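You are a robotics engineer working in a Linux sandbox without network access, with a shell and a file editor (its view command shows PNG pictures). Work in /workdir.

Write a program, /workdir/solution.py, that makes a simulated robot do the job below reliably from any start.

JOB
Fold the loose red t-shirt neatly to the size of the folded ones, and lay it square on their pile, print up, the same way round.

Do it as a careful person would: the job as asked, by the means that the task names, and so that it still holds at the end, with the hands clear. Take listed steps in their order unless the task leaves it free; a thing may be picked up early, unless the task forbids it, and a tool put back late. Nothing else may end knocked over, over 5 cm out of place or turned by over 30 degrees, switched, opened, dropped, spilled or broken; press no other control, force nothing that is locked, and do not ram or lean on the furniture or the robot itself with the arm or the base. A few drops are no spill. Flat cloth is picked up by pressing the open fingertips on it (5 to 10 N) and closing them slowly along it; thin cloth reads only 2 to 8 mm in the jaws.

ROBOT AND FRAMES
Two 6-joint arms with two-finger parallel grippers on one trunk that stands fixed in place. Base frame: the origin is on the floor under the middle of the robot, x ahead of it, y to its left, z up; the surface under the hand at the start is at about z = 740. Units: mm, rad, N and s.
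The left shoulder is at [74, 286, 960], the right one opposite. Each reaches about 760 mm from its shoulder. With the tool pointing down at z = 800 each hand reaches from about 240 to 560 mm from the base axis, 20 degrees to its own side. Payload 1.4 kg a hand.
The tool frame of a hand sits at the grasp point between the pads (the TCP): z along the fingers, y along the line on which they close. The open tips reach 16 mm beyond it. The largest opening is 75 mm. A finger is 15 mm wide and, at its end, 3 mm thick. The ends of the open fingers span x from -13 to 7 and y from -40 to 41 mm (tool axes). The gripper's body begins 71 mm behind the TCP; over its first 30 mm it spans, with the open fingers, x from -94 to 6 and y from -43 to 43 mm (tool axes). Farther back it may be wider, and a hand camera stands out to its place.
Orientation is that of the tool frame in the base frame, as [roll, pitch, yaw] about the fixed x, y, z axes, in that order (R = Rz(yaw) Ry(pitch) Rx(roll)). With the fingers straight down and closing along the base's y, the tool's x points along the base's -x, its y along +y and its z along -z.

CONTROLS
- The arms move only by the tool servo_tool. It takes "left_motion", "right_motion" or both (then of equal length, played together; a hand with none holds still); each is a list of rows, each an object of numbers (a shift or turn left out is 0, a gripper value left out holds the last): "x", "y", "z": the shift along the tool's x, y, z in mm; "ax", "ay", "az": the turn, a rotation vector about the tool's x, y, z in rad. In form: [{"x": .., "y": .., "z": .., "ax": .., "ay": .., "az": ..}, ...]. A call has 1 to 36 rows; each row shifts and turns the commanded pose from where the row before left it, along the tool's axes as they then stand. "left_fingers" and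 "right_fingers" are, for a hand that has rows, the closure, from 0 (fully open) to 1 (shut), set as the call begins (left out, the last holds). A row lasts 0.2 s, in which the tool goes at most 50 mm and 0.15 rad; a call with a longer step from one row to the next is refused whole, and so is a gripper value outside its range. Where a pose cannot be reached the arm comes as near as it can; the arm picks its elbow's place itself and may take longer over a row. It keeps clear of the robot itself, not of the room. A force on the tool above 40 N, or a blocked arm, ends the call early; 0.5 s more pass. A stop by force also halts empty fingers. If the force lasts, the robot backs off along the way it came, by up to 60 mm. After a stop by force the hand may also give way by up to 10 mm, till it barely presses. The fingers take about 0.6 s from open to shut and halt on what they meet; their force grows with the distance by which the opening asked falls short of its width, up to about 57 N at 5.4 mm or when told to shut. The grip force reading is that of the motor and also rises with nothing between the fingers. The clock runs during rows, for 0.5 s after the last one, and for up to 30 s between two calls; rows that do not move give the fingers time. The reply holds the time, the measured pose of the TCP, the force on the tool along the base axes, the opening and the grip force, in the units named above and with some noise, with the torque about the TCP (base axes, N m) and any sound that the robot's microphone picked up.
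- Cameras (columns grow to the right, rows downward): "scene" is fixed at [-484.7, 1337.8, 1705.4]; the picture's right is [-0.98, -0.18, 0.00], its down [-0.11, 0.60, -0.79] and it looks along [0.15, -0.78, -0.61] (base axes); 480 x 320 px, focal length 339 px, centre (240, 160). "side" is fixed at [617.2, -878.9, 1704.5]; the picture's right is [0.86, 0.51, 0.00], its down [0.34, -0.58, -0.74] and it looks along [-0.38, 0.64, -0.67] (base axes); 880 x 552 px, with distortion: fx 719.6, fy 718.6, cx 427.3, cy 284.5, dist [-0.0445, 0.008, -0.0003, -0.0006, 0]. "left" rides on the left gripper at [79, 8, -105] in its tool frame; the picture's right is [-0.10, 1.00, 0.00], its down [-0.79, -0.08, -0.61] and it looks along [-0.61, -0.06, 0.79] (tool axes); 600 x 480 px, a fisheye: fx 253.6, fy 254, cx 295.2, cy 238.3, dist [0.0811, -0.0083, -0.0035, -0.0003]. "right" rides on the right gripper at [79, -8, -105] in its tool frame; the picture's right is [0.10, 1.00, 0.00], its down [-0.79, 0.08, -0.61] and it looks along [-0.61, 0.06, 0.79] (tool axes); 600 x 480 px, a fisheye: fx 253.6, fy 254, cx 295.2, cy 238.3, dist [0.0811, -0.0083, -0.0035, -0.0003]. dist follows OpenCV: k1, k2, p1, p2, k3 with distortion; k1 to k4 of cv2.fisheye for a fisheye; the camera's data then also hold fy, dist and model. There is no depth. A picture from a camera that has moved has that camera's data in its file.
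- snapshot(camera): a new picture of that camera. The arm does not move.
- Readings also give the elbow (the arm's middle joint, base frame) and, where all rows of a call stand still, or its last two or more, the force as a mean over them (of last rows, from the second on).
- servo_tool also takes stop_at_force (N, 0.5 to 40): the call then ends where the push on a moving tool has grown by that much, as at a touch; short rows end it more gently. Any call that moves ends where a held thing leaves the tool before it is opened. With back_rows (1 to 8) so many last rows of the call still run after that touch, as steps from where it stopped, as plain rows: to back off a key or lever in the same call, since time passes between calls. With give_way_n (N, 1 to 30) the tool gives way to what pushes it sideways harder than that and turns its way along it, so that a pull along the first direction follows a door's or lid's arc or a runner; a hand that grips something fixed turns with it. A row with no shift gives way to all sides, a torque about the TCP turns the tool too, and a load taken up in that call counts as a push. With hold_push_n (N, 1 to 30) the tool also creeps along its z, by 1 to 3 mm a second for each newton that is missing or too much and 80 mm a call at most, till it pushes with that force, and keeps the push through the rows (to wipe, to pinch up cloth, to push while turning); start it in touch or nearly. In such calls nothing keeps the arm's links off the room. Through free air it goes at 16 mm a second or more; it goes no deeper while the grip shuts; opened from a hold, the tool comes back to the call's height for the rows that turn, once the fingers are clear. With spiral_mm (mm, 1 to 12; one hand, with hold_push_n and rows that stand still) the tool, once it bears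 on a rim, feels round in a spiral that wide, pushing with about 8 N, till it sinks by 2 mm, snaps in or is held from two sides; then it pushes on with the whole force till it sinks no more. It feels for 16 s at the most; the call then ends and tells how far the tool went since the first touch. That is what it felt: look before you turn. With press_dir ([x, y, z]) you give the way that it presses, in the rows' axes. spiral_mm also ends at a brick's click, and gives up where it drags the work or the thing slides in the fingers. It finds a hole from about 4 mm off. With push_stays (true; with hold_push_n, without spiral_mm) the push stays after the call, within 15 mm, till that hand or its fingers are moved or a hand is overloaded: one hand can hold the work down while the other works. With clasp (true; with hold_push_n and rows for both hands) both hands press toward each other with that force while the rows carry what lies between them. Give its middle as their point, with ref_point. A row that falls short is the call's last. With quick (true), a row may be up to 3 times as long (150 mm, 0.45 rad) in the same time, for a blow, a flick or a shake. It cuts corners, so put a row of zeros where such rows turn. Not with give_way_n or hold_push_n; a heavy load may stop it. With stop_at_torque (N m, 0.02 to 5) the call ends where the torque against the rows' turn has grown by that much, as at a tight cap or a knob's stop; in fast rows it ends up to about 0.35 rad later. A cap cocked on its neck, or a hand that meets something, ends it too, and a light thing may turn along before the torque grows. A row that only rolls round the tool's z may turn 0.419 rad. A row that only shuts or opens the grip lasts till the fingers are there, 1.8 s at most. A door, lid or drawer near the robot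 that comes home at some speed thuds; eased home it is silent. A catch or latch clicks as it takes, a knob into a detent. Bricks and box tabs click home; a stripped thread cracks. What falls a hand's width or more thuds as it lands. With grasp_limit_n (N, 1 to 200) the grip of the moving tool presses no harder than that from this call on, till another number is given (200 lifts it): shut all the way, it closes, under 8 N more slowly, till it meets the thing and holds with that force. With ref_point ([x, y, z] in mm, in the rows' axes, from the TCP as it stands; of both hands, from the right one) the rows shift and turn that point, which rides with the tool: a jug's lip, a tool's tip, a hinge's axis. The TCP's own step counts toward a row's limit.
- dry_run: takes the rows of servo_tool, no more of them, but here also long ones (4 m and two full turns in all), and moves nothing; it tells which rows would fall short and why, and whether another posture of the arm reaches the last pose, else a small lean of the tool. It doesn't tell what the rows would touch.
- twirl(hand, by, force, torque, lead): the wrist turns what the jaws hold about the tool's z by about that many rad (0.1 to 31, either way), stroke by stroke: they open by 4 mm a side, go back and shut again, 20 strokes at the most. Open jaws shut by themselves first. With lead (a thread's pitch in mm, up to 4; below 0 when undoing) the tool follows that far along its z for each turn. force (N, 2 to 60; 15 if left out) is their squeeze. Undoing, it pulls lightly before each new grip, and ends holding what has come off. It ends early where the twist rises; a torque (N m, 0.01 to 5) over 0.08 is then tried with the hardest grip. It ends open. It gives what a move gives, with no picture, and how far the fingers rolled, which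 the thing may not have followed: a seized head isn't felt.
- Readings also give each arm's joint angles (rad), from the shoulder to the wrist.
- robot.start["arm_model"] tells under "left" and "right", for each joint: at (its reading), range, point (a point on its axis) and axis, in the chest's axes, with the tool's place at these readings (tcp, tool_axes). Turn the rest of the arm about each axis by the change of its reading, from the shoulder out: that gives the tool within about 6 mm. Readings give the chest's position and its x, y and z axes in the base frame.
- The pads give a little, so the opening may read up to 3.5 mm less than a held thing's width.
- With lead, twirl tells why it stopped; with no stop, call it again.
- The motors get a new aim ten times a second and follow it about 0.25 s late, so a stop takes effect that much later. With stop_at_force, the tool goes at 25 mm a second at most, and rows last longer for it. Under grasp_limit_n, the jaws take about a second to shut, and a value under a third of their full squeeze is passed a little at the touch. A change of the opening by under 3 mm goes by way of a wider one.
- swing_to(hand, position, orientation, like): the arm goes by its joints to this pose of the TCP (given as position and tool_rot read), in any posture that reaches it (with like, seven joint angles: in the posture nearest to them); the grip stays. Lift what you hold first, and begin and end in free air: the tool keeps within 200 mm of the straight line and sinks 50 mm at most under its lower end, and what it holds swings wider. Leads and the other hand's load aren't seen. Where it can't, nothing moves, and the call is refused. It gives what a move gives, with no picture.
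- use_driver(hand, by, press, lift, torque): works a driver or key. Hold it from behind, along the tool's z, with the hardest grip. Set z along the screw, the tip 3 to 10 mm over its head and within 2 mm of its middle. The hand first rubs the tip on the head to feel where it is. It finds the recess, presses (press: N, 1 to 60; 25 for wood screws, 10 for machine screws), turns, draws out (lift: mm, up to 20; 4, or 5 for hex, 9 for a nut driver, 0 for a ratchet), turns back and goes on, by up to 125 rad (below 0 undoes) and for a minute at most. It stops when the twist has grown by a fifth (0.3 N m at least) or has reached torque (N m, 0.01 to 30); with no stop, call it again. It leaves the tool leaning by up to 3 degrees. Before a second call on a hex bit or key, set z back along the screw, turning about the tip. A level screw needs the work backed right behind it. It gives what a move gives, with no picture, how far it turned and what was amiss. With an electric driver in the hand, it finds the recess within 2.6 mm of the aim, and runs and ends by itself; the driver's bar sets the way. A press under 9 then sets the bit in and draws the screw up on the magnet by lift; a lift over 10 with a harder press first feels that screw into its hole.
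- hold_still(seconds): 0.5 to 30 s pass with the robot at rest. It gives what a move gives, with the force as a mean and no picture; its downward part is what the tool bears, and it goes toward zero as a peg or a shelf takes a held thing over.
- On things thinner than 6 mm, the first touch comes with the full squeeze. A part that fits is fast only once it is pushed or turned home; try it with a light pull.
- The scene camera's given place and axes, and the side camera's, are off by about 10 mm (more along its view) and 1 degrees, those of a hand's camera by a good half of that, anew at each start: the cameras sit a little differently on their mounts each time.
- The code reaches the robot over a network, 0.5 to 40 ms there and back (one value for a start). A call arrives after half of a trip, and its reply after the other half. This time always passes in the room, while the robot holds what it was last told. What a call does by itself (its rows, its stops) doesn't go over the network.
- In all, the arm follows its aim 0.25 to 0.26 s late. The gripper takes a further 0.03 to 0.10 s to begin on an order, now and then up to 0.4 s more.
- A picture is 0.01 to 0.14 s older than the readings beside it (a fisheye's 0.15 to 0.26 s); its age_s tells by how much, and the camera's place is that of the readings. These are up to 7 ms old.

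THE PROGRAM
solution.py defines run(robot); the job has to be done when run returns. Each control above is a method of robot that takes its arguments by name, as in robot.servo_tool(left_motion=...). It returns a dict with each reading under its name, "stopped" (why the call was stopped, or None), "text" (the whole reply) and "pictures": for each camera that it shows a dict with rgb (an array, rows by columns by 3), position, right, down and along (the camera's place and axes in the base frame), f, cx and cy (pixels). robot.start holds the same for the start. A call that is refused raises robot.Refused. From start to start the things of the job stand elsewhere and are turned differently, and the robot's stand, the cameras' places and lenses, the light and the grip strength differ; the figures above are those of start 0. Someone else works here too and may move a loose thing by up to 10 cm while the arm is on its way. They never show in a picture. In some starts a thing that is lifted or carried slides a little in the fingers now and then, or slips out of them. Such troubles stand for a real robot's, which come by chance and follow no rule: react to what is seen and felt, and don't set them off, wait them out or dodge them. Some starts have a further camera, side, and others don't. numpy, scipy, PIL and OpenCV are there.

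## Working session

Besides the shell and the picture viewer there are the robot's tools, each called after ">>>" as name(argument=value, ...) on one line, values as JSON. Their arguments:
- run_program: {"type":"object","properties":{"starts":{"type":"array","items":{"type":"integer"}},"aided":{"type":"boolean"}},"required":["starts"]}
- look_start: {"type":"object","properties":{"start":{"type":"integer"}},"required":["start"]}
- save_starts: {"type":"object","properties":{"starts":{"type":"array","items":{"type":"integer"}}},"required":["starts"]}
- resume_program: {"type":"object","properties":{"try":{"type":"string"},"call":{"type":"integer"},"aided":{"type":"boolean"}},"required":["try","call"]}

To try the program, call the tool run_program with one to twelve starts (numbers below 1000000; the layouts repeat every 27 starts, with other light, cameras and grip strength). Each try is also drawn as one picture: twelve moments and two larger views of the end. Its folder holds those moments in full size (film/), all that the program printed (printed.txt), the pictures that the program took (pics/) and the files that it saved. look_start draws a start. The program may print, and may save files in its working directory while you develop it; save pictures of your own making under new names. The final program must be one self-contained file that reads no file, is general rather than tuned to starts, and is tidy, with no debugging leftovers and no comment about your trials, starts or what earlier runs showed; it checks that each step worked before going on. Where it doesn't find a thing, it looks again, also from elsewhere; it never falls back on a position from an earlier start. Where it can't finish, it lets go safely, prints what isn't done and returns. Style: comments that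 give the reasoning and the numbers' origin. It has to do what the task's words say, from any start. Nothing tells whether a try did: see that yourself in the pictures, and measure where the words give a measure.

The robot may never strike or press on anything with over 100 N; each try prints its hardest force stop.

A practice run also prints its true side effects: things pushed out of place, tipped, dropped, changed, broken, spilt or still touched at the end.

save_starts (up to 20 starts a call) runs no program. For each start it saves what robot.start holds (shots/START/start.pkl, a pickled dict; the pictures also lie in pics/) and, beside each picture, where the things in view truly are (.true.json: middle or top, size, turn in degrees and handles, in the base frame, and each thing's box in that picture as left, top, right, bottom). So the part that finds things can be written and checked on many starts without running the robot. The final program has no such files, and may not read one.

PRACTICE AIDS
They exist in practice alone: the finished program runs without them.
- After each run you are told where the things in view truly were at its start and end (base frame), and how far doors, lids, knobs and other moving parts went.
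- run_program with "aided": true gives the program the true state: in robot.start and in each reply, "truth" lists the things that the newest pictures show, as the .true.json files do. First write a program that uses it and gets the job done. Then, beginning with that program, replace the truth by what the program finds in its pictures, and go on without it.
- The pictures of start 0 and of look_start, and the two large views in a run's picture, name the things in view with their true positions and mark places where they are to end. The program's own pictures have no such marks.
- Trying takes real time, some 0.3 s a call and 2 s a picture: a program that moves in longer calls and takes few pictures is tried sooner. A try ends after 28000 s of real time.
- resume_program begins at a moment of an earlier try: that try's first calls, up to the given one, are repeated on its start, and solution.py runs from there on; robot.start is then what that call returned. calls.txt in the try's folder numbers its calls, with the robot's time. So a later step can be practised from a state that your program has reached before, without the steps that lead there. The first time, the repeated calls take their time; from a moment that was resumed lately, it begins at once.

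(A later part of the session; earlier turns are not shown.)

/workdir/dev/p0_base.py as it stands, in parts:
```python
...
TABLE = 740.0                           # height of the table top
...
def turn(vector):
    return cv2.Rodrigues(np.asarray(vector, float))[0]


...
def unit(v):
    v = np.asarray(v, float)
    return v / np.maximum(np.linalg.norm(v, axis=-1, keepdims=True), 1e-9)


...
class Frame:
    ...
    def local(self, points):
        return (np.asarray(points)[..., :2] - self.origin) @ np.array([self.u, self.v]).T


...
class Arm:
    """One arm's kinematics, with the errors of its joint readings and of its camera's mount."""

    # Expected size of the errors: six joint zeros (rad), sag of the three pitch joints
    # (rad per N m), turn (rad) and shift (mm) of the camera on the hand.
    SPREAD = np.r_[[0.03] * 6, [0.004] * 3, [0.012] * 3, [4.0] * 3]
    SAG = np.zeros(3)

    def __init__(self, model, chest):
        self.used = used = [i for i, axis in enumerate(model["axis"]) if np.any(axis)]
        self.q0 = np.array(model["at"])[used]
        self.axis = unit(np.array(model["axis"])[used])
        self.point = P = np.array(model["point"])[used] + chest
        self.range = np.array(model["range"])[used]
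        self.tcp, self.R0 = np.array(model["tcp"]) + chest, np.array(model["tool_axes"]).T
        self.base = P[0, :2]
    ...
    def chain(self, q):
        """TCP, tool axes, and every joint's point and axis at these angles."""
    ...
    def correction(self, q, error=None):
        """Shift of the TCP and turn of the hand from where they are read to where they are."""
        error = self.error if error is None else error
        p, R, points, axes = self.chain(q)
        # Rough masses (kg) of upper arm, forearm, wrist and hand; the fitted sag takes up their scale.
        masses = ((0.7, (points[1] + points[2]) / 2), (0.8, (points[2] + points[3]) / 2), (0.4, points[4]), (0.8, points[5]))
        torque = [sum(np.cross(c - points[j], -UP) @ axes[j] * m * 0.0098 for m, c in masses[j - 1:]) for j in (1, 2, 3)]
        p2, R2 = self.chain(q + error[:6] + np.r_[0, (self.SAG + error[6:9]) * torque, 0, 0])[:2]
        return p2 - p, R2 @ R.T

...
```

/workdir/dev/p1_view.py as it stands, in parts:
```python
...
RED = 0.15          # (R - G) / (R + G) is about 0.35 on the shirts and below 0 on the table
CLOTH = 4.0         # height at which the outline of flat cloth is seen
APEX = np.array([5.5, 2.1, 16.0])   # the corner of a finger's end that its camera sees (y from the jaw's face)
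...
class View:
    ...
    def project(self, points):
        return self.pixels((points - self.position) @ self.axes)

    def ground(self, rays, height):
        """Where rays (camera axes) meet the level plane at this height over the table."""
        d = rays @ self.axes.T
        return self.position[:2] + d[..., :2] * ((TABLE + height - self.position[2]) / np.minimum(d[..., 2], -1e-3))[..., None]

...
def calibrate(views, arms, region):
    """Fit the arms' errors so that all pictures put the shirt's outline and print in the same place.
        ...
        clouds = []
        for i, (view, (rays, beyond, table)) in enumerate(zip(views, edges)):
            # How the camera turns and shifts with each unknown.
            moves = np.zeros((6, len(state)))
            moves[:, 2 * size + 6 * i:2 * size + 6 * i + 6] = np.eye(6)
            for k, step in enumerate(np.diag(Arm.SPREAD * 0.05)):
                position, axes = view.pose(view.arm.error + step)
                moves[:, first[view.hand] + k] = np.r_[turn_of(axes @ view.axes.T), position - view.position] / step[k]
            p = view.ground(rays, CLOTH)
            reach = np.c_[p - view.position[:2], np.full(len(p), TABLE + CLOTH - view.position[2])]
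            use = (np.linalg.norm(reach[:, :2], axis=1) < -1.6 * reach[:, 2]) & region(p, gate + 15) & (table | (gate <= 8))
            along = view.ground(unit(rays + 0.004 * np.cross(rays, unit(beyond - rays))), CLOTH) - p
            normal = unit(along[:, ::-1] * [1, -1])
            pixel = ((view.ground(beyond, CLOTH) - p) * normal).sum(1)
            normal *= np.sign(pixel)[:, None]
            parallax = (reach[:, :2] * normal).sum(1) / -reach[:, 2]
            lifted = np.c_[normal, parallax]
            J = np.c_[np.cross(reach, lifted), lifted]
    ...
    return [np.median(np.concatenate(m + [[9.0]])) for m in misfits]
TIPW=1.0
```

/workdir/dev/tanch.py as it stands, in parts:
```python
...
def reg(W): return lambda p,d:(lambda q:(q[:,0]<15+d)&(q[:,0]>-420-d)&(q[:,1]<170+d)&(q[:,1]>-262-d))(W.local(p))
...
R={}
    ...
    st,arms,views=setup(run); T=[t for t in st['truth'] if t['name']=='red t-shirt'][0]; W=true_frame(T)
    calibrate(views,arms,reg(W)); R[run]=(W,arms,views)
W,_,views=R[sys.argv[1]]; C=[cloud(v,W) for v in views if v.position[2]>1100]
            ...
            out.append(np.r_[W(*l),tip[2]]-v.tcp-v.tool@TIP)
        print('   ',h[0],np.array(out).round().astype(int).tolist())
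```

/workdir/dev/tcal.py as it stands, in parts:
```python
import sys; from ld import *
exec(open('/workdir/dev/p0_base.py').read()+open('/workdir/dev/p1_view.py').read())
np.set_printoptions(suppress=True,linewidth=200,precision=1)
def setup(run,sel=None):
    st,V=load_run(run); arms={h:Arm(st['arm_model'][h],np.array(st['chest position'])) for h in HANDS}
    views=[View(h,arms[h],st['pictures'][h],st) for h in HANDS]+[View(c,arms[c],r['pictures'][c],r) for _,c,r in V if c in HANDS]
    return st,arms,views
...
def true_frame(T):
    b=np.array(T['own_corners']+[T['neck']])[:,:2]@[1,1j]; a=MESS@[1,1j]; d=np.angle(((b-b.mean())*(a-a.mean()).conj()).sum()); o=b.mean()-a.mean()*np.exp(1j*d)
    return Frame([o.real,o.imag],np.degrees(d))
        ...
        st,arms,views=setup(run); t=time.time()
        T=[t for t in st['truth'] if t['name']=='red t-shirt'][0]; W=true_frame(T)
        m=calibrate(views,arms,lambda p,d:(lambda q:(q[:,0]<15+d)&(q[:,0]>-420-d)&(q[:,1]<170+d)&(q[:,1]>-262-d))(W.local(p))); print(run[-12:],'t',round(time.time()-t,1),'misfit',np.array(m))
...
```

```bash
cd /workdir/dev; python3 - <<'E'
s=open('p1_view.py').read()
s=s.replace("""            p = view.ground(rays, CLOTH)
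            reach""","""            # The hands are read right to a few millimetres, whatever their turn.
            arm_only = moves.copy()
            arm_only[:, 2 * size:] = arm_only[:, first[view.hand] + 9:first[view.hand] + size] = 0
            shift = view.arm.correction(view.q)[0]
            J = arm_only[3:] + np.cross(arm_only[:3].T, view.tcp + shift - view.position).T
            H += J.T @ J * TCPW
            g -= J.T @ shift * TCPW
            p = view.ground(rays, CLOTH)
            reach""")
s+="\nimport os; TCPW=float(os.environ.get('TCPW',0.02))\n"
open('p1_view.py','w').write(s)
s=open('tanch.py').read()
s=s.replace("calibrate(views,arms,reg(W));","m=calibrate(views,arms,reg(W)); print(np.mean(m).round(3),np.std([v.own[3:] for v in views]).round(2),end='; ');")
s=s.replace("np.array(out).round().astype(int).tolist()","np.mean(out,0),np.std(out,0),np.degrees(arms[h].error[:6]),np.degrees(arms[h].error[6:9]*10)")
open('tanch.py','w').write(s)
E
for w in 0.02 0.3; do TCPW=$w python3 tanch.py ../runs/010_start*; done
```

```text
0.774 0.51; 0.773 0.49; 0.727 0.51; 0.829 0.5; 0.597 0.24; 0.641 0.38; s/010_start0 shift [ 0.1 -0.1] turn -0.0 scale% -0.0
    l [-0.4 -0.1 -0.6] [0.4 1.1 1. ] [ 0.9 -0.6 -0.  -0.7  1.7  0.6] [0.2 1.9 1.7]
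    r [-5.9 -5.4  0.7] [2.3 1.4 1.3] [ 0.1 -0.4 -0.1  1.7  1.9  3.4] [ 0.7 -0.7  2.7]
/010_start10 shift [2. 3.] turn 0.4 scale% 0.3
    l [ 1.8 -3.5  1.4] [0.9 1.1 1. ] [ 0.6 -1.7  0.7 -2.  -0.5  0.2] [1.1 0.8 1.5]
    r [-2.3 -8.1 -0.9] [2.3 1.1 2.6] [-0.1  3.5 -3.8  4.7  2.4  0.1] [-1.5  1.6  2. ]
/010_start12 shift [1.  5.3] turn 0.1 scale% 0.3
    l [0.6 0.9 0.4] [0.7 1.7 0.8] [ 1.4 -1.3  0.8 -0.6  1.8  2.1] [ 1.2 -0.6  2.2]
    r [ 0.6 -3.8 -1.8] [1.9 1.2 1.9] [ 0.8  0.8 -1.   1.5  2.9 -3.6] [-0.3  1.8  0.3]
/010_start14 shift [3.6 2.4] turn -0.2 scale% 0.1
    l [-1.8  1.4 -2.1] [1.5 1.6 1.1] [-0.6  0.6 -0.6  0.9 -1.7  3.5] [-0.2  1.4  2. ]
    r [-6.9 -3.1  0.8] [1.6 2.5 1.5] [-0.6 -0.4  0.   2.5  0.3  1. ] [ 0.8 -0.7  0.9]
/010_start23 shift [ 1.8 -4.3] turn -1.3 scale% 1.3
    l [ 1.   4.9 -0.9] [1.6 1.2 1.4] [-0.7  1.3 -0.8  2.1 -1.3  0.9] [-0.2 -1.1  0.5]
    r [-3.3  2.7 -0.1] [2.1 0.9 0.8] [ 0.8 -2.6  1.7 -2.4  0.4  0.7] [1.7 0.8 0.1]
s/010_start4 shift [0.5 0.7] turn -1.3 scale% 0.2
    l [-0.7  4.5  0.4] [1.2 1.  1.1] [-0.3  1.2 -1.5  2.1  0.2  2. ] [-0.3 -0.2  1.9]
    r [-3.7  4.8  1.7] [1.7 1.2 1.3] [ 0.7 -3.2  1.8 -2.9  0.2 -2.2] [ 2.1  0.9 -1.3]
0.803 0.6; 0.821 0.53; 0.779 0.62; 0.881 0.65; 0.607 0.27; 0.669 0.42; s/010_start0 shift [ 0.1 -0. ] turn -0.0 scale% 0.0
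    l [ 0.5  1.4 -0.3] [0.7 0.8 0.9] [ 0.6 -0.5  0.  -0.6  1.8  0.8] [0.2 1.3 1.4]
    r [-1.7 -2.  -0.3] [1.6 0.6 1.1] [ 0.4  1.5 -1.   1.8  1.8  3. ] [-0.5 -1.4  1.6]
/010_start10 shift [ 3.3 -3.6] turn -0.0 scale% 0.4
    l [ 4.1 -2.8  0.4] [1.1 0.4 0.7] [-0.2 -2.4  1.2 -2.2 -0.4  0.1] [1.4 1.9 1.5]
    r [ 1.3 -6.3 -0.9] [2.2 0.6 2.3] [ 0.9  5.2 -4.5  4.8  2.2  0.3] [-2.6 -0.2  2. ]
/010_start12 shift [4.4 2. ] turn 0.2 scale% 0.2
    l [ 3.6  0.4 -0.1] [0.9 0.7 0.6] [ 0.7 -0.6  1.  -0.5  1.6  1.5] [ 0.4 -1.2  1.5]
    r [ 4.6 -3.  -0.5] [1.7 1.9 1.6] [ 1.3  1.8 -1.5  1.7  2.7 -2.8] [-1.   0.3  0.7]
/010_start14 shift [-0.   2.1] turn -0.3 scale% -0.0
    l [-1.2  2.7 -1. ] [1.4 1.5 0.9] [-1.1  1.4 -0.9  1.2 -1.5  3.1] [-0.8 -0.1  0.4]
    r [-3.7  0.5 -0.1] [1.1 1.1 1. ] [-0.2  2.1 -1.4  2.5  0.2  0.8] [-0.8 -1.9  0.3]
/010_start23 shift [2.2 1.9] turn -0.5 scale% 0.9
    l [ 2.   5.4 -0.3] [1.1 0.4 1.1] [-0.6  2.4 -1.4  2.4 -1.3  0.4] [-1.1 -2.1 -0. ]
    r [0.6 3.  0.2] [1.7 0.5 0.8] [ 0.2 -2.9  1.9 -2.5  0.4  0.6] [1.8 1.  0.2]
s/010_start4 shift [1.6 5.4] turn -0.5 scale% 0.1
    l [ 2.5  5.5 -0.1] [1.2 0.4 0.9] [-0.   1.9 -1.7  1.9  0.2  1.5] [-0.8 -0.4  1.5]
    r [1.8 5.7 0.8] [1.5 0.6 1. ] [ 0.3 -4.   2.1 -3.3  0.2 -1.8] [ 2.5  2.4 -0.2]
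```

```bash
cd /workdir/dev; cp p0_base.py /tmp/p0.bak; python3 - <<'E'
s=open('p0_base.py').read()
s=s.replace("SPREAD = np.r_[[0.03] * 6, [0.004] * 3, [0.012] * 3, [4.0] * 3]","SPREAD = np.r_[[0.004] * 3,[0.04]*3, [0.002] * 3, [0.012] * 3, [4.0] * 3,[0.3]*3,[3.]*3]")
s=s.replace("        return p2 - p, R2 @ R.T","""        p3 = self.chain(q + np.r_[0,0,0,error[3:6]*(1-error[15:18])])[0]
        return p2 - p3 + error[18:21], R2 @ R.T""")
open('p0_base.py','w').write(s)
s=open('p1_view.py').read()
s=s.replace("arm_only[:, first[view.hand] + 9:first[view.hand] + size]","arm_only[:, first[view.hand] + 9:first[view.hand] + 15]")
open('p1_view.py','w').write(s)
s=open('tanch.py').read()
s=s.replace("np.degrees(arms[h].error[6:9]*10))","np.degrees(arms[h].error[6:9]*10),arms[h].error[15:])")
open('tanch.py','w').write(s)
E
for w in 0.002; do TCPW=$w python3 tanch.py ../runs/010_start*; done
```

```text
0.756 0.46; 0.74 0.4; 0.705 0.47; 0.787 0.43; 0.596 0.22; 0.577 0.35; s/010_start0 shift [ 0.1 -0. ] turn -0.0 scale% -0.0
    l [-0.  -0.8 -2.3] [0.4 0.6 0.7] [ 0.4 -0.1 -0.1 -0.2  1.6  0.6] [-0.2  0.3  0.9] [-0.1  0.1 -0.   0.5  0.8 -3.8]
    r [-4.6 -6.6 -0.5] [2.1 1.8 1.2] [ 0.2 -0.3 -0.2  2.4  1.8  3.5] [ 0.4 -1.9  0.9] [ 1.1  0.3  0.7  3.8 -4.8 -4.4]
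/010_start10 shift [ 3.2 -1.9] turn -0.1 scale% 0.4
    l [-0.7 -3.5 -0.6] [0.8 1.2 0.9] [ 0.4 -0.1 -0.2 -1.8 -0.7  1.3] [ 0.3 -1.7  0.5] [-0.1  0.1 -0.2 -5.8  0.8 -3.9]
    r [-1.3 -8.5 -1.7] [1.6 3.2 2.6] [-0.1 -0.  -0.1  4.6  3.  -0.4] [ 0.3 -0.5  0.6] [ 0.8  0.2 -0.  10.5  1.2 -2.7]
/010_start12 shift [1.6 2.1] turn -0.1 scale% 0.5
    l [ 0.2  0.8 -1.3] [0.6 1.2 0.4] [ 0.6 -0.1 -0.1 -0.1  1.6  2. ] [ 0.2 -1.   0.8] [-0.   0.3  0.1 -3.3  1.  -3. ]
    r [ 1.5 -3.6 -2.1] [1.6 1.3 1.6] [ 0.3 -0.  -0.1  1.6  3.3 -4.5] [0.3 0.9 0.4] [ 0.9  0.4  0.7  5.7  1.8 -0.1]
/010_start14 shift [4.7 3.3] turn -0.0 scale% -0.1
    l [-2.   1.6 -4.1] [0.9 1.5 0.8] [ 0.1 -0.1 -0.1  1.4 -1.9  4.6] [ 0.  -0.6  0.7] [ 0.9  0.8  0.5  0.5  2.3 -6.5]
    r [-4.4 -5.   1.1] [1.2 2.5 1.6] [-0.1 -0.2 -0.1  2.9  0.1  1.5] [ 0.6 -1.2  0.3] [ 1.1  0.   0.1  2.9 -6.1 -0.6]
/010_start23 shift [ 4.1 -2. ] turn -0.4 scale% 1.6
    l [ 2.1  3.8 -1.1] [1.4 1.  0.8] [ 0.1  0.   0.1  1.7 -1.4  1.4] [0.4 0.6 0.3] [ 0.3  0.1 -0.1  3.6  0.1  1.3]
    r [-2.5  0.1 -0.1] [1.1 1.  0.8] [ 0.3 -0.  -0.  -2.2  0.2  0.9] [ 0.4 -0.3  0.1] [ 0.  -0.1  0.1 -3.4  1.2  0.3]
s/010_start4 shift [0.2 3.9] turn -0.5 scale% 0.4
    l [-0.1  3.2 -1.6] [0.5 0.9 0.6] [ 0.1 -0.2 -0.2  2.3  0.1  2.2] [ 0.4 -0.9  0.7] [ 0.7  0.   0.2  3.1 -1.7 -3.6]
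    r [-2.9  3.3  1.6] [0.4 1.1 1.3] [ 0.2 -0.  -0.1 -2.9  0.  -2.2] [ 0.6 -0.6 -0.3] [ 0.1 -0.   0.4 -4.1 -1.7  1.8]
```

```bash
cd /workdir/dev; cp /tmp/p0.bak p0_base.py; python3 - <<'E'
s=open('p0_base.py').read()
s=s.replace("SPREAD = np.r_[[0.03] * 6, [0.004] * 3, [0.012] * 3, [4.0] * 3]","SPREAD = np.r_[[0.008] * 3, [0.04] * 3, [0.002] * 3, [0.012] * 3, [4.0] * 3, [8.0] * 3]")
s=s.replace("turn (rad) and shift (mm) of the camera on the hand.","turn (rad) and shift (mm) of the camera on the hand, shift (mm) of the whole arm.")
s=s.replace("return p2 - p, R2 @ R.T","return p2 - p + error[15:], R2 @ R.T").replace("    SAG = np.zeros(3)\n","").replace("(self.SAG + error[6:9])","error[6:9]")
open('p0_base.py','w').write(s)
s=open('p1_view.py').read()
s=s.replace("CLOTH = 4.0 ","CLOTH = 5.5 ")
open('p1_view.py','w').write(s)
E
for w in 0.05; do TCPW=$w python3 tanch.py ../runs/010_start*; done
```

```text
0.755 0.47; 0.757 0.4; 0.688 0.44; 0.746 0.41; 0.615 0.24; 0.585 0.32; s/010_start0 shift [ 0. -0.] turn -0.0 scale% 0.0
    l [ 1.2  2.  -0.4] [1.5 0.8 1.2] [ 0.6 -0.5 -0.2  0.3  1.5  0.8] [-0.   0.   0.2] [ 1.2  1.5 -4.1]
    r [-0.6 -3.6  0.3] [2.2 1.8 1.3] [ 0.9 -0.7 -0.3  2.3  1.7  3.8] [ 0.6 -0.7  0.6] [ 8.2 -3.3 -3.3]
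/010_start10 shift [ 3.3 -2.6] turn 0.4 scale% 0.3
    l [ 1.5 -2.   0.5] [1.4 2.2 1.5] [ 0.5 -0.5 -0.4 -1.3 -0.7  0.7] [ 0.3 -0.5  0.3] [-5.7  8.4 -4.4]
    r [ 3.6 -6.7 -0.4] [2.1 3.3 3.2] [ 0.2 -0.  -0.2  4.4  2.8  0.3] [ 0.6 -0.1  0.3] [14.5  9.4 -0.2]
/010_start12 shift [4.9 1.3] turn 0.5 scale% 0.4
    l [2.4 0.8 0.3] [1.3 1.5 0.6] [ 1.3 -0.4 -0.1 -0.   1.5  2.2] [ 0.3 -0.7  0.4] [-0.5  6.  -2.3]
    r [ 6.8 -3.9 -0.4] [2.1 1.6 2.1] [ 0.6 -0.1  0.1  1.4  3.1 -3.8] [0.4 0.9 0.2] [5.6 8.2 2.2]
/010_start14 shift [0.8 2.2] turn 0.2 scale% 0.0
    l [-0.8  3.8 -2.1] [1.9 1.8 1. ] [ 0.  -0.3 -0.4  1.8 -1.9  4.3] [ 0.1 -0.6  0.4] [ 7.4  8.2 -6.6]
    r [-0.2 -1.8  1.3] [1.  2.3 1.5] [ 0.2 -0.6 -0.1  2.7  0.   1.5] [ 0.7 -0.2  0.2] [10.4 -3.  -0.6]
/010_start23 shift [5.  1.7] turn 0.1 scale% 1.3
    l [2.3 3.9 0.1] [0.9 1.6 1.2] [ 0.  -0.  -0.1  1.9 -1.4  1. ] [ 0.3 -0.2  0.2] [9.2 1.9 0.1]
    r [2.9 0.1 1.4] [1.2 2.4 1.4] [ 0.4 -0.5  0.2 -2.3  0.1  1. ] [0.5 0.8 0.2] [-6.6 -3.6  2.5]
s/010_start4 shift [1.8 4.8] turn 0.1 scale% 0.2
    l [ 2.5  3.7 -0.2] [1.6 1.4 1. ] [ 0.4 -0.4 -0.4  2.4  0.1  2. ] [ 0.5 -0.9  0.3] [ 7.9  0.7 -4. ]
    r [4.2 3.8 2.6] [1.2 2.7 1.9] [ 0.3 -0.6  0.2 -2.9  0.2 -1.9] [ 0.5  0.9 -0.2] [-9.6 -2.9  3.1]
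```

```bash
cd /workdir/dev; python3 - <<'E'
s=open('p1_view.py').read()
s=s.replace("TIPW=1.0\n","").replace("\nimport os; TCPW=float(os.environ.get('TCPW',0.02))\n","").replace(" * TIPW","").replace("* TCPW","* 0.05")
s+='''

GRID = 2.0                                              # mm per cell of the plan of the table
PLAN_X, PLAN_Y = np.arange(80, 900, GRID), np.arange(-760, 640, GRID)


def densify(polygon, spacing=3.0):
    """Evenly spaced points of a closed anticlockwise polygon, and its outward normals there."""
    closed = np.vstack([polygon, polygon[:1]])
    length = np.r_[0, np.cumsum(np.linalg.norm(np.diff(closed, axis=0), axis=1))]
    s = np.arange(0, length[-1], spacing)
    points = np.c_[np.interp(s, length, closed[:, 0]), np.interp(s, length, closed[:, 1])]
    along = unit(np.roll(points, -2, 0) - np.roll(points, 2, 0))
    return points, along[:, ::-1] * [1, -1]


class Patch:
    """One connected red area on the table: its outline, and the cells of white print in it."""

    def __init__(self, contour, white, known):
        corner = [PLAN_X[0], PLAN_Y[0]]
        polygon = contour[:, 0, ::-1] * GRID + corner
        if cv2.contourArea(polygon.astype(np.float32), oriented=True) < 0:
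            polygon = polygon[::-1]
        points, self.normals = densify(np.mean([np.roll(polygon, k, 0) for k in (-1, 0, 1)], 0))
        self.points = points + self.normals * GRID / 2       # contours run through the border cells' middles
        inside = cv2.drawContours(np.zeros(white.shape, np.uint8), [contour], -1, 1, -1)
        cells = np.argwhere(inside) * GRID + corner
        self.area, self.centre = len(cells) * GRID**2, cells.mean(0)
        self.print = np.argwhere(inside & white) * GRID + corner
        beyond = np.clip((self.points + 8 * self.normals - corner) / GRID, 0, np.array(white.shape) - 1).astype(int)
        self.seen = known[beyond[:, 0], beyond[:, 1]]        # false where the outline is only the end of the view

    def farthest(self, direction):
        reach = self.points @ unit(direction)
        return self.points[reach > reach.max() - 1.5].mean(0)

    def depth(self, point):
        """Distance of a point from the outline, positive inside."""
        return cv2.pointPolygonTest(self.points.astype(np.float32), (float(point[0]), float(point[1])), True)


def patches(views, height=CLOTH):
    """The red areas that the views show, largest first, as seen at this height over the table."""
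    cells = np.stack(np.meshgrid(PLAN_X, PLAN_Y, [TABLE + height], indexing="ij"), -1)[:, :, 0]
    red, table, white, known = np.zeros((4,) + cells.shape[:2], bool)
    for view in views:
        pixels = view.project(cells).astype(np.float32)
        redness, blueness, light, free = (cv2.remap(image.astype(np.float32), pixels, None, cv2.INTER_LINEAR)
                                          for image in (view.red, view.blue, view.light, view.free))
        free = (free > 0.99) & (np.linalg.norm(cells[..., :2] - view.position[:2], axis=-1) < 2.2 * (view.position[2] - TABLE))
        is_red, is_blue = free & (redness > RED), free & (redness < RED) & (blueness > 0.05)
        if not is_red.any() or not is_blue.any():
            continue
        is_white = free & ~is_red & (blueness < 0.05) & (light > 1.6 * np.median(light[is_red]))
        red |= is_red
        white |= is_white
        table |= is_blue & (light > 0.4 * np.median(light[is_blue]))
        known |= free
    # A raised edge hides the table behind it from one side only: what any view shows as table is table.
    cloth = cv2.morphologyEx((red & ~table).astype(np.uint8), cv2.MORPH_OPEN, np.ones((2, 2), np.uint8), anchor=(0, 0)) if 0 else (red & ~table).astype(np.uint8)
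    cloth = cv2.morphologyEx(cv2.morphologyEx(cloth, cv2.MORPH_CLOSE, np.ones((3, 3), np.uint8)), cv2.MORPH_OPEN, np.ones((3, 3), np.uint8))
    contours = cv2.findContours(cloth, cv2.RETR_EXTERNAL, cv2.CHAIN_APPROX_NONE)[0]
    found = [Patch(c, white, known) for c in contours if cv2.contourArea(c) * GRID**2 > 4000]
    return sorted(found, key=lambda patch: -patch.area)
'''
s=s.replace("cv2.morphologyEx((red & ~table).astype(np.uint8), cv2.MORPH_OPEN, np.ones((2, 2), np.uint8), anchor=(0, 0)) if 0 else ","")
open('p1_view.py','w').write(s)
E
cat > tpat.py <<'E'
from tcal import *
def reg(W): return lambda p,d:(lambda q:(q[:,0]<15+d)&(q[:,0]>-420-d)&(q[:,1]<170+d)&(q[:,1]>-262-d))(W.local(p))
im=np.zeros((1040,1200,3),np.uint8); im[::20]=35; im[:,::20]=35; im[::100]=80; im[:,::100]=80
for run,c in zip(sys.argv[1:],[(255,255,255),(0,0,255),(0,255,0),(255,100,0),(0,255,255),(255,0,255)]):
    st,arms,views=setup(run); T=[t for t in st['truth'] if t['name']=='red t-shirt'][0]; W=true_frame(T)
    calibrate(views,arms,reg(W)); t=time.time()
    P=patches([v for v in views if v.position[2]>1100]); print(run[-8:],round(time.time()-t,2),[(p.area,p.centre,len(p.print)) for p in P])
    q=W.local(P[0].points); pr=W.local(P[0].print); print('   print',pr.mean(0),pr.min(0),pr.max(0))
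    if c[0]==255 and c[1]==255: ref=pr.mean(0)
    q-=pr.mean(0)-ref
    print('   ',[ (q[np.argmax(q@unit(d))]).round().tolist() for d in([1,.5],[1,-.5],[0,-1],[-1,-1.6],[-1,1])])
    for sg in(1,-1):
        u=((300-sg*q[:,1])*2).astype(int); w=((50-q[:,0])*2).astype(int); k=(u>=0)&(w>=0)&(u<1200)&(w<1040); im[w[k],u[k]]=c if sg>0 else np.array(c)*.5
cv2.imwrite('../view/a.png',cv2.dilate(im,np.ones((2,2)))[:1000])
E
python3 tpat.py ../runs/010_start{14,0,4,12}
```

```text
_start14 0.25 [(123072.0, array([459.2,  33.8]), 1859), (51232.0, array([ 397.8, -428.3]), 4003), (28136.0, array([384.1, 465.5]), 1006), (6660.0, array([ 486.8, -624.7]), 0)]
   print [-161.1    4.2] [-369.8  -73.2] [-102.5  159.5]
    [[13.0, 56.0], [-27.0, -162.0], [-92.0, -264.0], [-306.0, -176.0], [-404.0, 160.0]]
0_start0 0.21 [(122744.0, array([429.3, -33.6]), 1831), (47728.0, array([ 405.7, -478. ]), 2356), (35972.0, array([361.1, 435.3]), 1397)]
   print [-152.8   -0.8] [-381.  -176.2] [  4.1 160.5]
    [[-24.0, 123.0], [-39.0, -163.0], [-97.0, -256.0], [-314.0, -168.0], [-410.0, 166.0]]
0_start4 0.18 [(123628.0, array([470.2, 112. ]), 2062), (56648.0, array([ 378.1, -351.6]), 3957), (9560.0, array([485.4, 524.9]), 0), (4708.0, array([329.1, 542.2]), 0)]
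   print [-164.7    5.5] [-408.9  -75.5] [-45.4 169.7]
    [[-18.0, 120.0], [-26.0, -169.0], [-88.0, -267.0], [-299.0, -180.0], [-405.0, 166.0]]
_start12 0.21 [(122672.0, array([436.7, -61.5]), 1805), (46244.0, array([ 312.9, -498.9]), 2306), (35060.0, array([359.2, 377.3]), 1361), (12088.0, array([ 537.6, -722.2]), 0), (5296.0, array([628. , 487.7]), 395)]
   print [-167.5    5.9] [-390.8 -192.9] [  8.5 165.9]
    [[-15.0, 116.0], [-23.0, -157.0], [-91.0, -264.0], [-302.0, -176.0], [-402.0, 160.0]]
```

View /workdir/view/a.png

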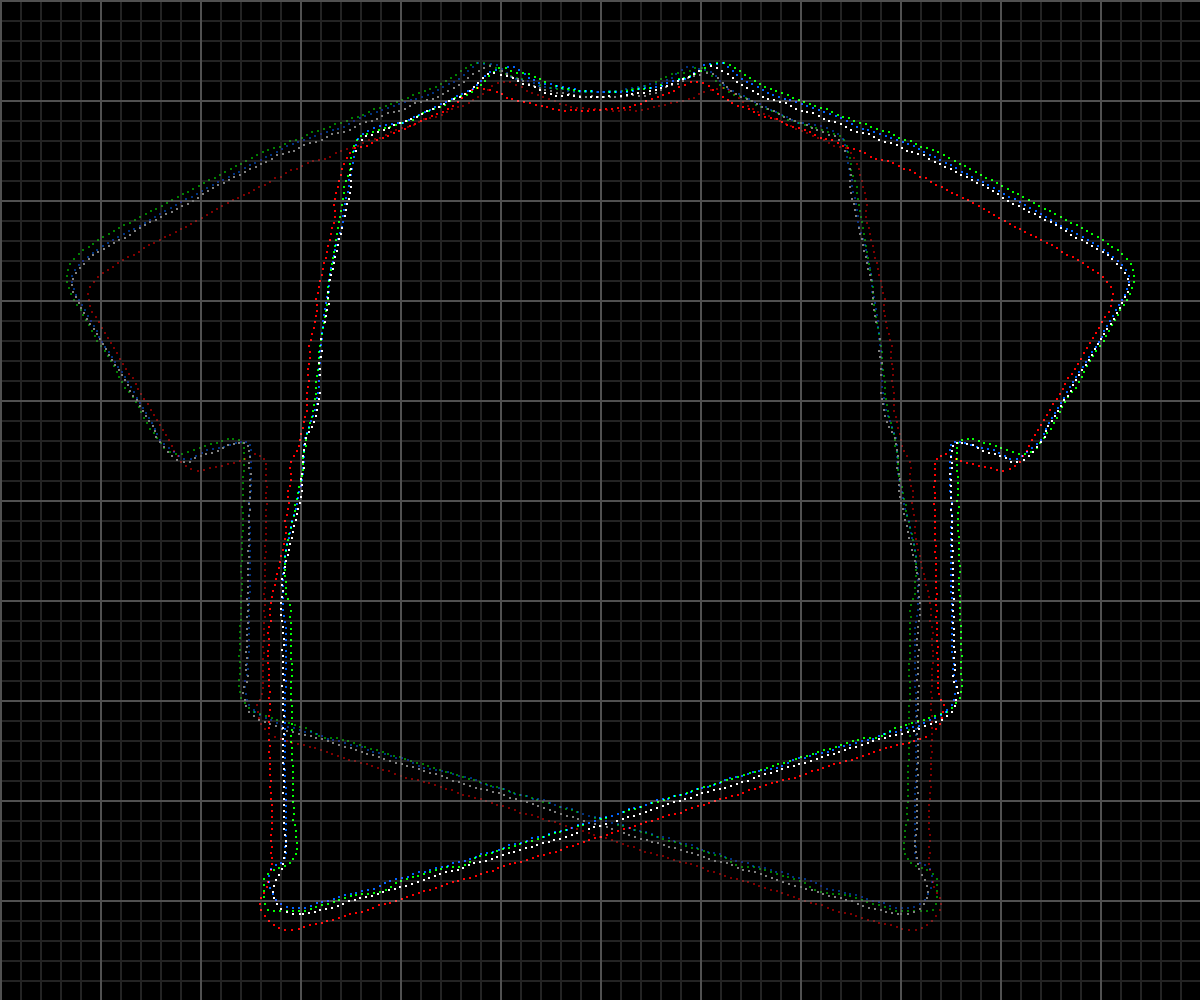

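```bash
cd /workdir; ls; ls dev; cat dev/p0_base.py
```

```text
dev
pics
runs
shots
solution.py
start0
view
aid.py
ba.py
c1.py
crop.py
e1.py
e2.py
e3.py
e4.py
e5.py
e6.py
e7.py
fake.py
fit1.py
flap.py
geo.py
lay.py
ld.py
lib0.py
m1.py
osheet.py
p0_base.py
p1_view.py
pnp.pkl
pnp.py
sheet.py
tags.py
tanch.py
tcal.py
tpat.py
tr.py
import time

import cv2
import numpy as np
from scipy.spatial import cKDTree
from scipy.spatial.transform import Rotation

HANDS = ("left", "right")
SIDE = {"left": 1.0, "right": -1.0}     # sign of each arm's y
TABLE = 740.0                           # height of the table top
TIP = np.array([-3.0, 0.0, 16.0])       # middle between the ends of the fingers, in tool axes
OPEN = 75.0                             # largest opening of the jaws
UP = np.array([0.0, 0.0, 1.0])


# ---------------------------------------------------------------- geometry

def turn(vector):
    return cv2.Rodrigues(np.asarray(vector, float))[0]


def turn_of(R):
    return Rotation.from_matrix(R).as_rotvec()


def unit(v):
    v = np.asarray(v, float)
    return v / np.maximum(np.linalg.norm(v, axis=-1, keepdims=True), 1e-9)


def heading(degrees):
    return np.array([np.cos(np.radians(degrees)), np.sin(np.radians(degrees))])


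def bearing(v):
    return float(np.degrees(np.arctan2(v[1], v[0])))


def wrap(degrees):
    return (degrees + 180.0) % 360.0 - 180.0


def at(xy, height):
    return np.array([xy[0], xy[1], TABLE + height], float)


def down(yaw=0.0, tilt=0.0):
    """Fingers down and closing across the yaw; tilt swings their ends toward the yaw."""
    return turn(UP * np.radians(yaw)) @ turn([0, -np.radians(tilt), 0]) @ np.diag([-1.0, 1.0, -1.0])


def lean(R, toward, degrees):
    """R with the fingers' ends swung toward a level direction."""
    return turn(np.cross(unit([toward[0], toward[1], 0.0]), UP) * np.radians(degrees)) @ R


class Frame:
    """Level axes: u along the angle, v to its left."""

    def __init__(self, origin, angle):
        self.origin, self.angle = np.array(origin, float), float(angle)
        self.u, self.v = heading(angle), heading(angle + 90)

    def __call__(self, u, v):
        return self.origin + np.multiply.outer(u, self.u) + np.multiply.outer(v, self.v)

    def local(self, points):
        return (np.asarray(points)[..., :2] - self.origin) @ np.array([self.u, self.v]).T


# ---------------------------------------------------------------- the arms' geometry

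class Arm:
    """One arm's kinematics, with the errors of its joint readings and of its camera's mount."""

    # Expected size of the errors: six joint zeros (rad), sag of the three pitch joints
    # (rad per N m), turn (rad) and shift (mm) of the camera on the hand, shift (mm) of the whole arm.
    SPREAD = np.r_[[0.008] * 3, [0.04] * 3, [0.002] * 3, [0.012] * 3, [4.0] * 3, [8.0] * 3]

    def __init__(self, model, chest):
        self.used = used = [i for i, axis in enumerate(model["axis"]) if np.any(axis)]
        self.q0 = np.array(model["at"])[used]
        self.axis = unit(np.array(model["axis"])[used])
        self.point = P = np.array(model["point"])[used] + chest
        self.range = np.array(model["range"])[used]
        self.tcp, self.R0 = np.array(model["tcp"]) + chest, np.array(model["tool_axes"]).T
        self.base = P[0, :2]
        wrist = P[5] + self.axis[5] * ((P[4] - P[5]) @ self.axis[5])    # where the last two axes meet
        self.wrist = self.R0.T @ (wrist - self.tcp)
        self.links = [np.linalg.norm(P[1, :2] - self.base), np.linalg.norm(P[2] - P[1]),
                      np.linalg.norm(P[3] - P[2]), np.linalg.norm(wrist - P[3])]
        self.bend0 = self.q0[3] - self.posture(self.tcp, self.R0)[1]
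        self.error = np.zeros(len(self.SPREAD))

    def chain(self, q):
        """TCP, tool axes, and every joint's point and axis at these angles."""
        R, t, points, axes = np.eye(3), np.zeros(3), [], []
        for axis, point, angle in zip(self.axis, self.point, q - self.q0):
            points.append(R @ point + t)
            axes.append(R @ axis)
            step = turn(axis * angle)
            t, R = t + R @ (point - step @ point), R @ step
        return R @ self.tcp + t, R @ self.R0, np.array(points), np.array(axes)

    def angles(self, tcp, R, q):
        """The joint angles near q that give this pose."""
        for _ in range(12):
            p, Q, points, axes = self.chain(q)
            miss = np.r_[tcp - p, 200 * turn_of(R @ Q.T)]
            if np.abs(miss).max() < 0.5:
                break
            J = np.vstack([np.cross(axes, p - points).T, 200 * axes.T])
            q = q + np.clip(np.linalg.solve(J.T @ J + 20 * np.eye(6), J.T @ miss), -0.5, 0.5)
        return q

    def correction(self, q, error=None):
        """Shift of the TCP and turn of the hand from where they are read to where they are."""
        error = self.error if error is None else error
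        p, R, points, axes = self.chain(q)
        # Rough masses (kg) of upper arm, forearm, wrist and hand; the fitted sag takes up their scale.
        masses = ((0.7, (points[1] + points[2]) / 2), (0.8, (points[2] + points[3]) / 2), (0.4, points[4]), (0.8, points[5]))
        torque = [sum(np.cross(c - points[j], -UP) @ axes[j] * m * 0.0098 for m, c in masses[j - 1:]) for j in (1, 2, 3)]
        p2, R2 = self.chain(q + error[:6] + np.r_[0, error[6:9] * torque, 0, 0])[:2]
        return p2 - p + error[15:], R2 @ R.T

    def posture(self, tcp, R):
        """Shoulder-to-wrist span, wrist bend and hand roll that this pose asks for."""
        offset, upper, fore, last = self.links
        c = tcp + R @ self.wrist
        out = np.append(unit(c[:2] - self.base), 0.0)
        pitch = np.arctan2(R[:, 2] @ out, -R[2, 2])
        r = np.linalg.norm(c[:2] - self.base) - offset - last * np.sin(pitch)
        h = c[2] + last * np.cos(pitch) - self.point[1, 2]
        span = np.hypot(r, h)
        rise = np.arctan2(h, r) - np.arccos(np.clip((fore**2 + span**2 - upper**2) / (2 * fore * span), -1, 1))
        hinge = out * np.cos(pitch) + UP * np.sin(pitch)
        return span, rise - pitch, np.arctan2(hinge @ R[:, 1], -hinge @ R[:, 0])

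    def lean_needed(self, tip, R):
        """Least outward lean (degrees) that keeps the elbow and the wrist off their limits."""
        for degrees in range(0, 80, 2):
            Q = lean(R, tip[:2] - self.base, degrees)
            span, bend, _ = self.posture(tip - Q @ TIP, Q)
            if span < self.links[1] + self.links[2] - 12 and abs(bend + self.bend0) < self.range[3, 1] - 0.05:
                return degrees
        return 80
```

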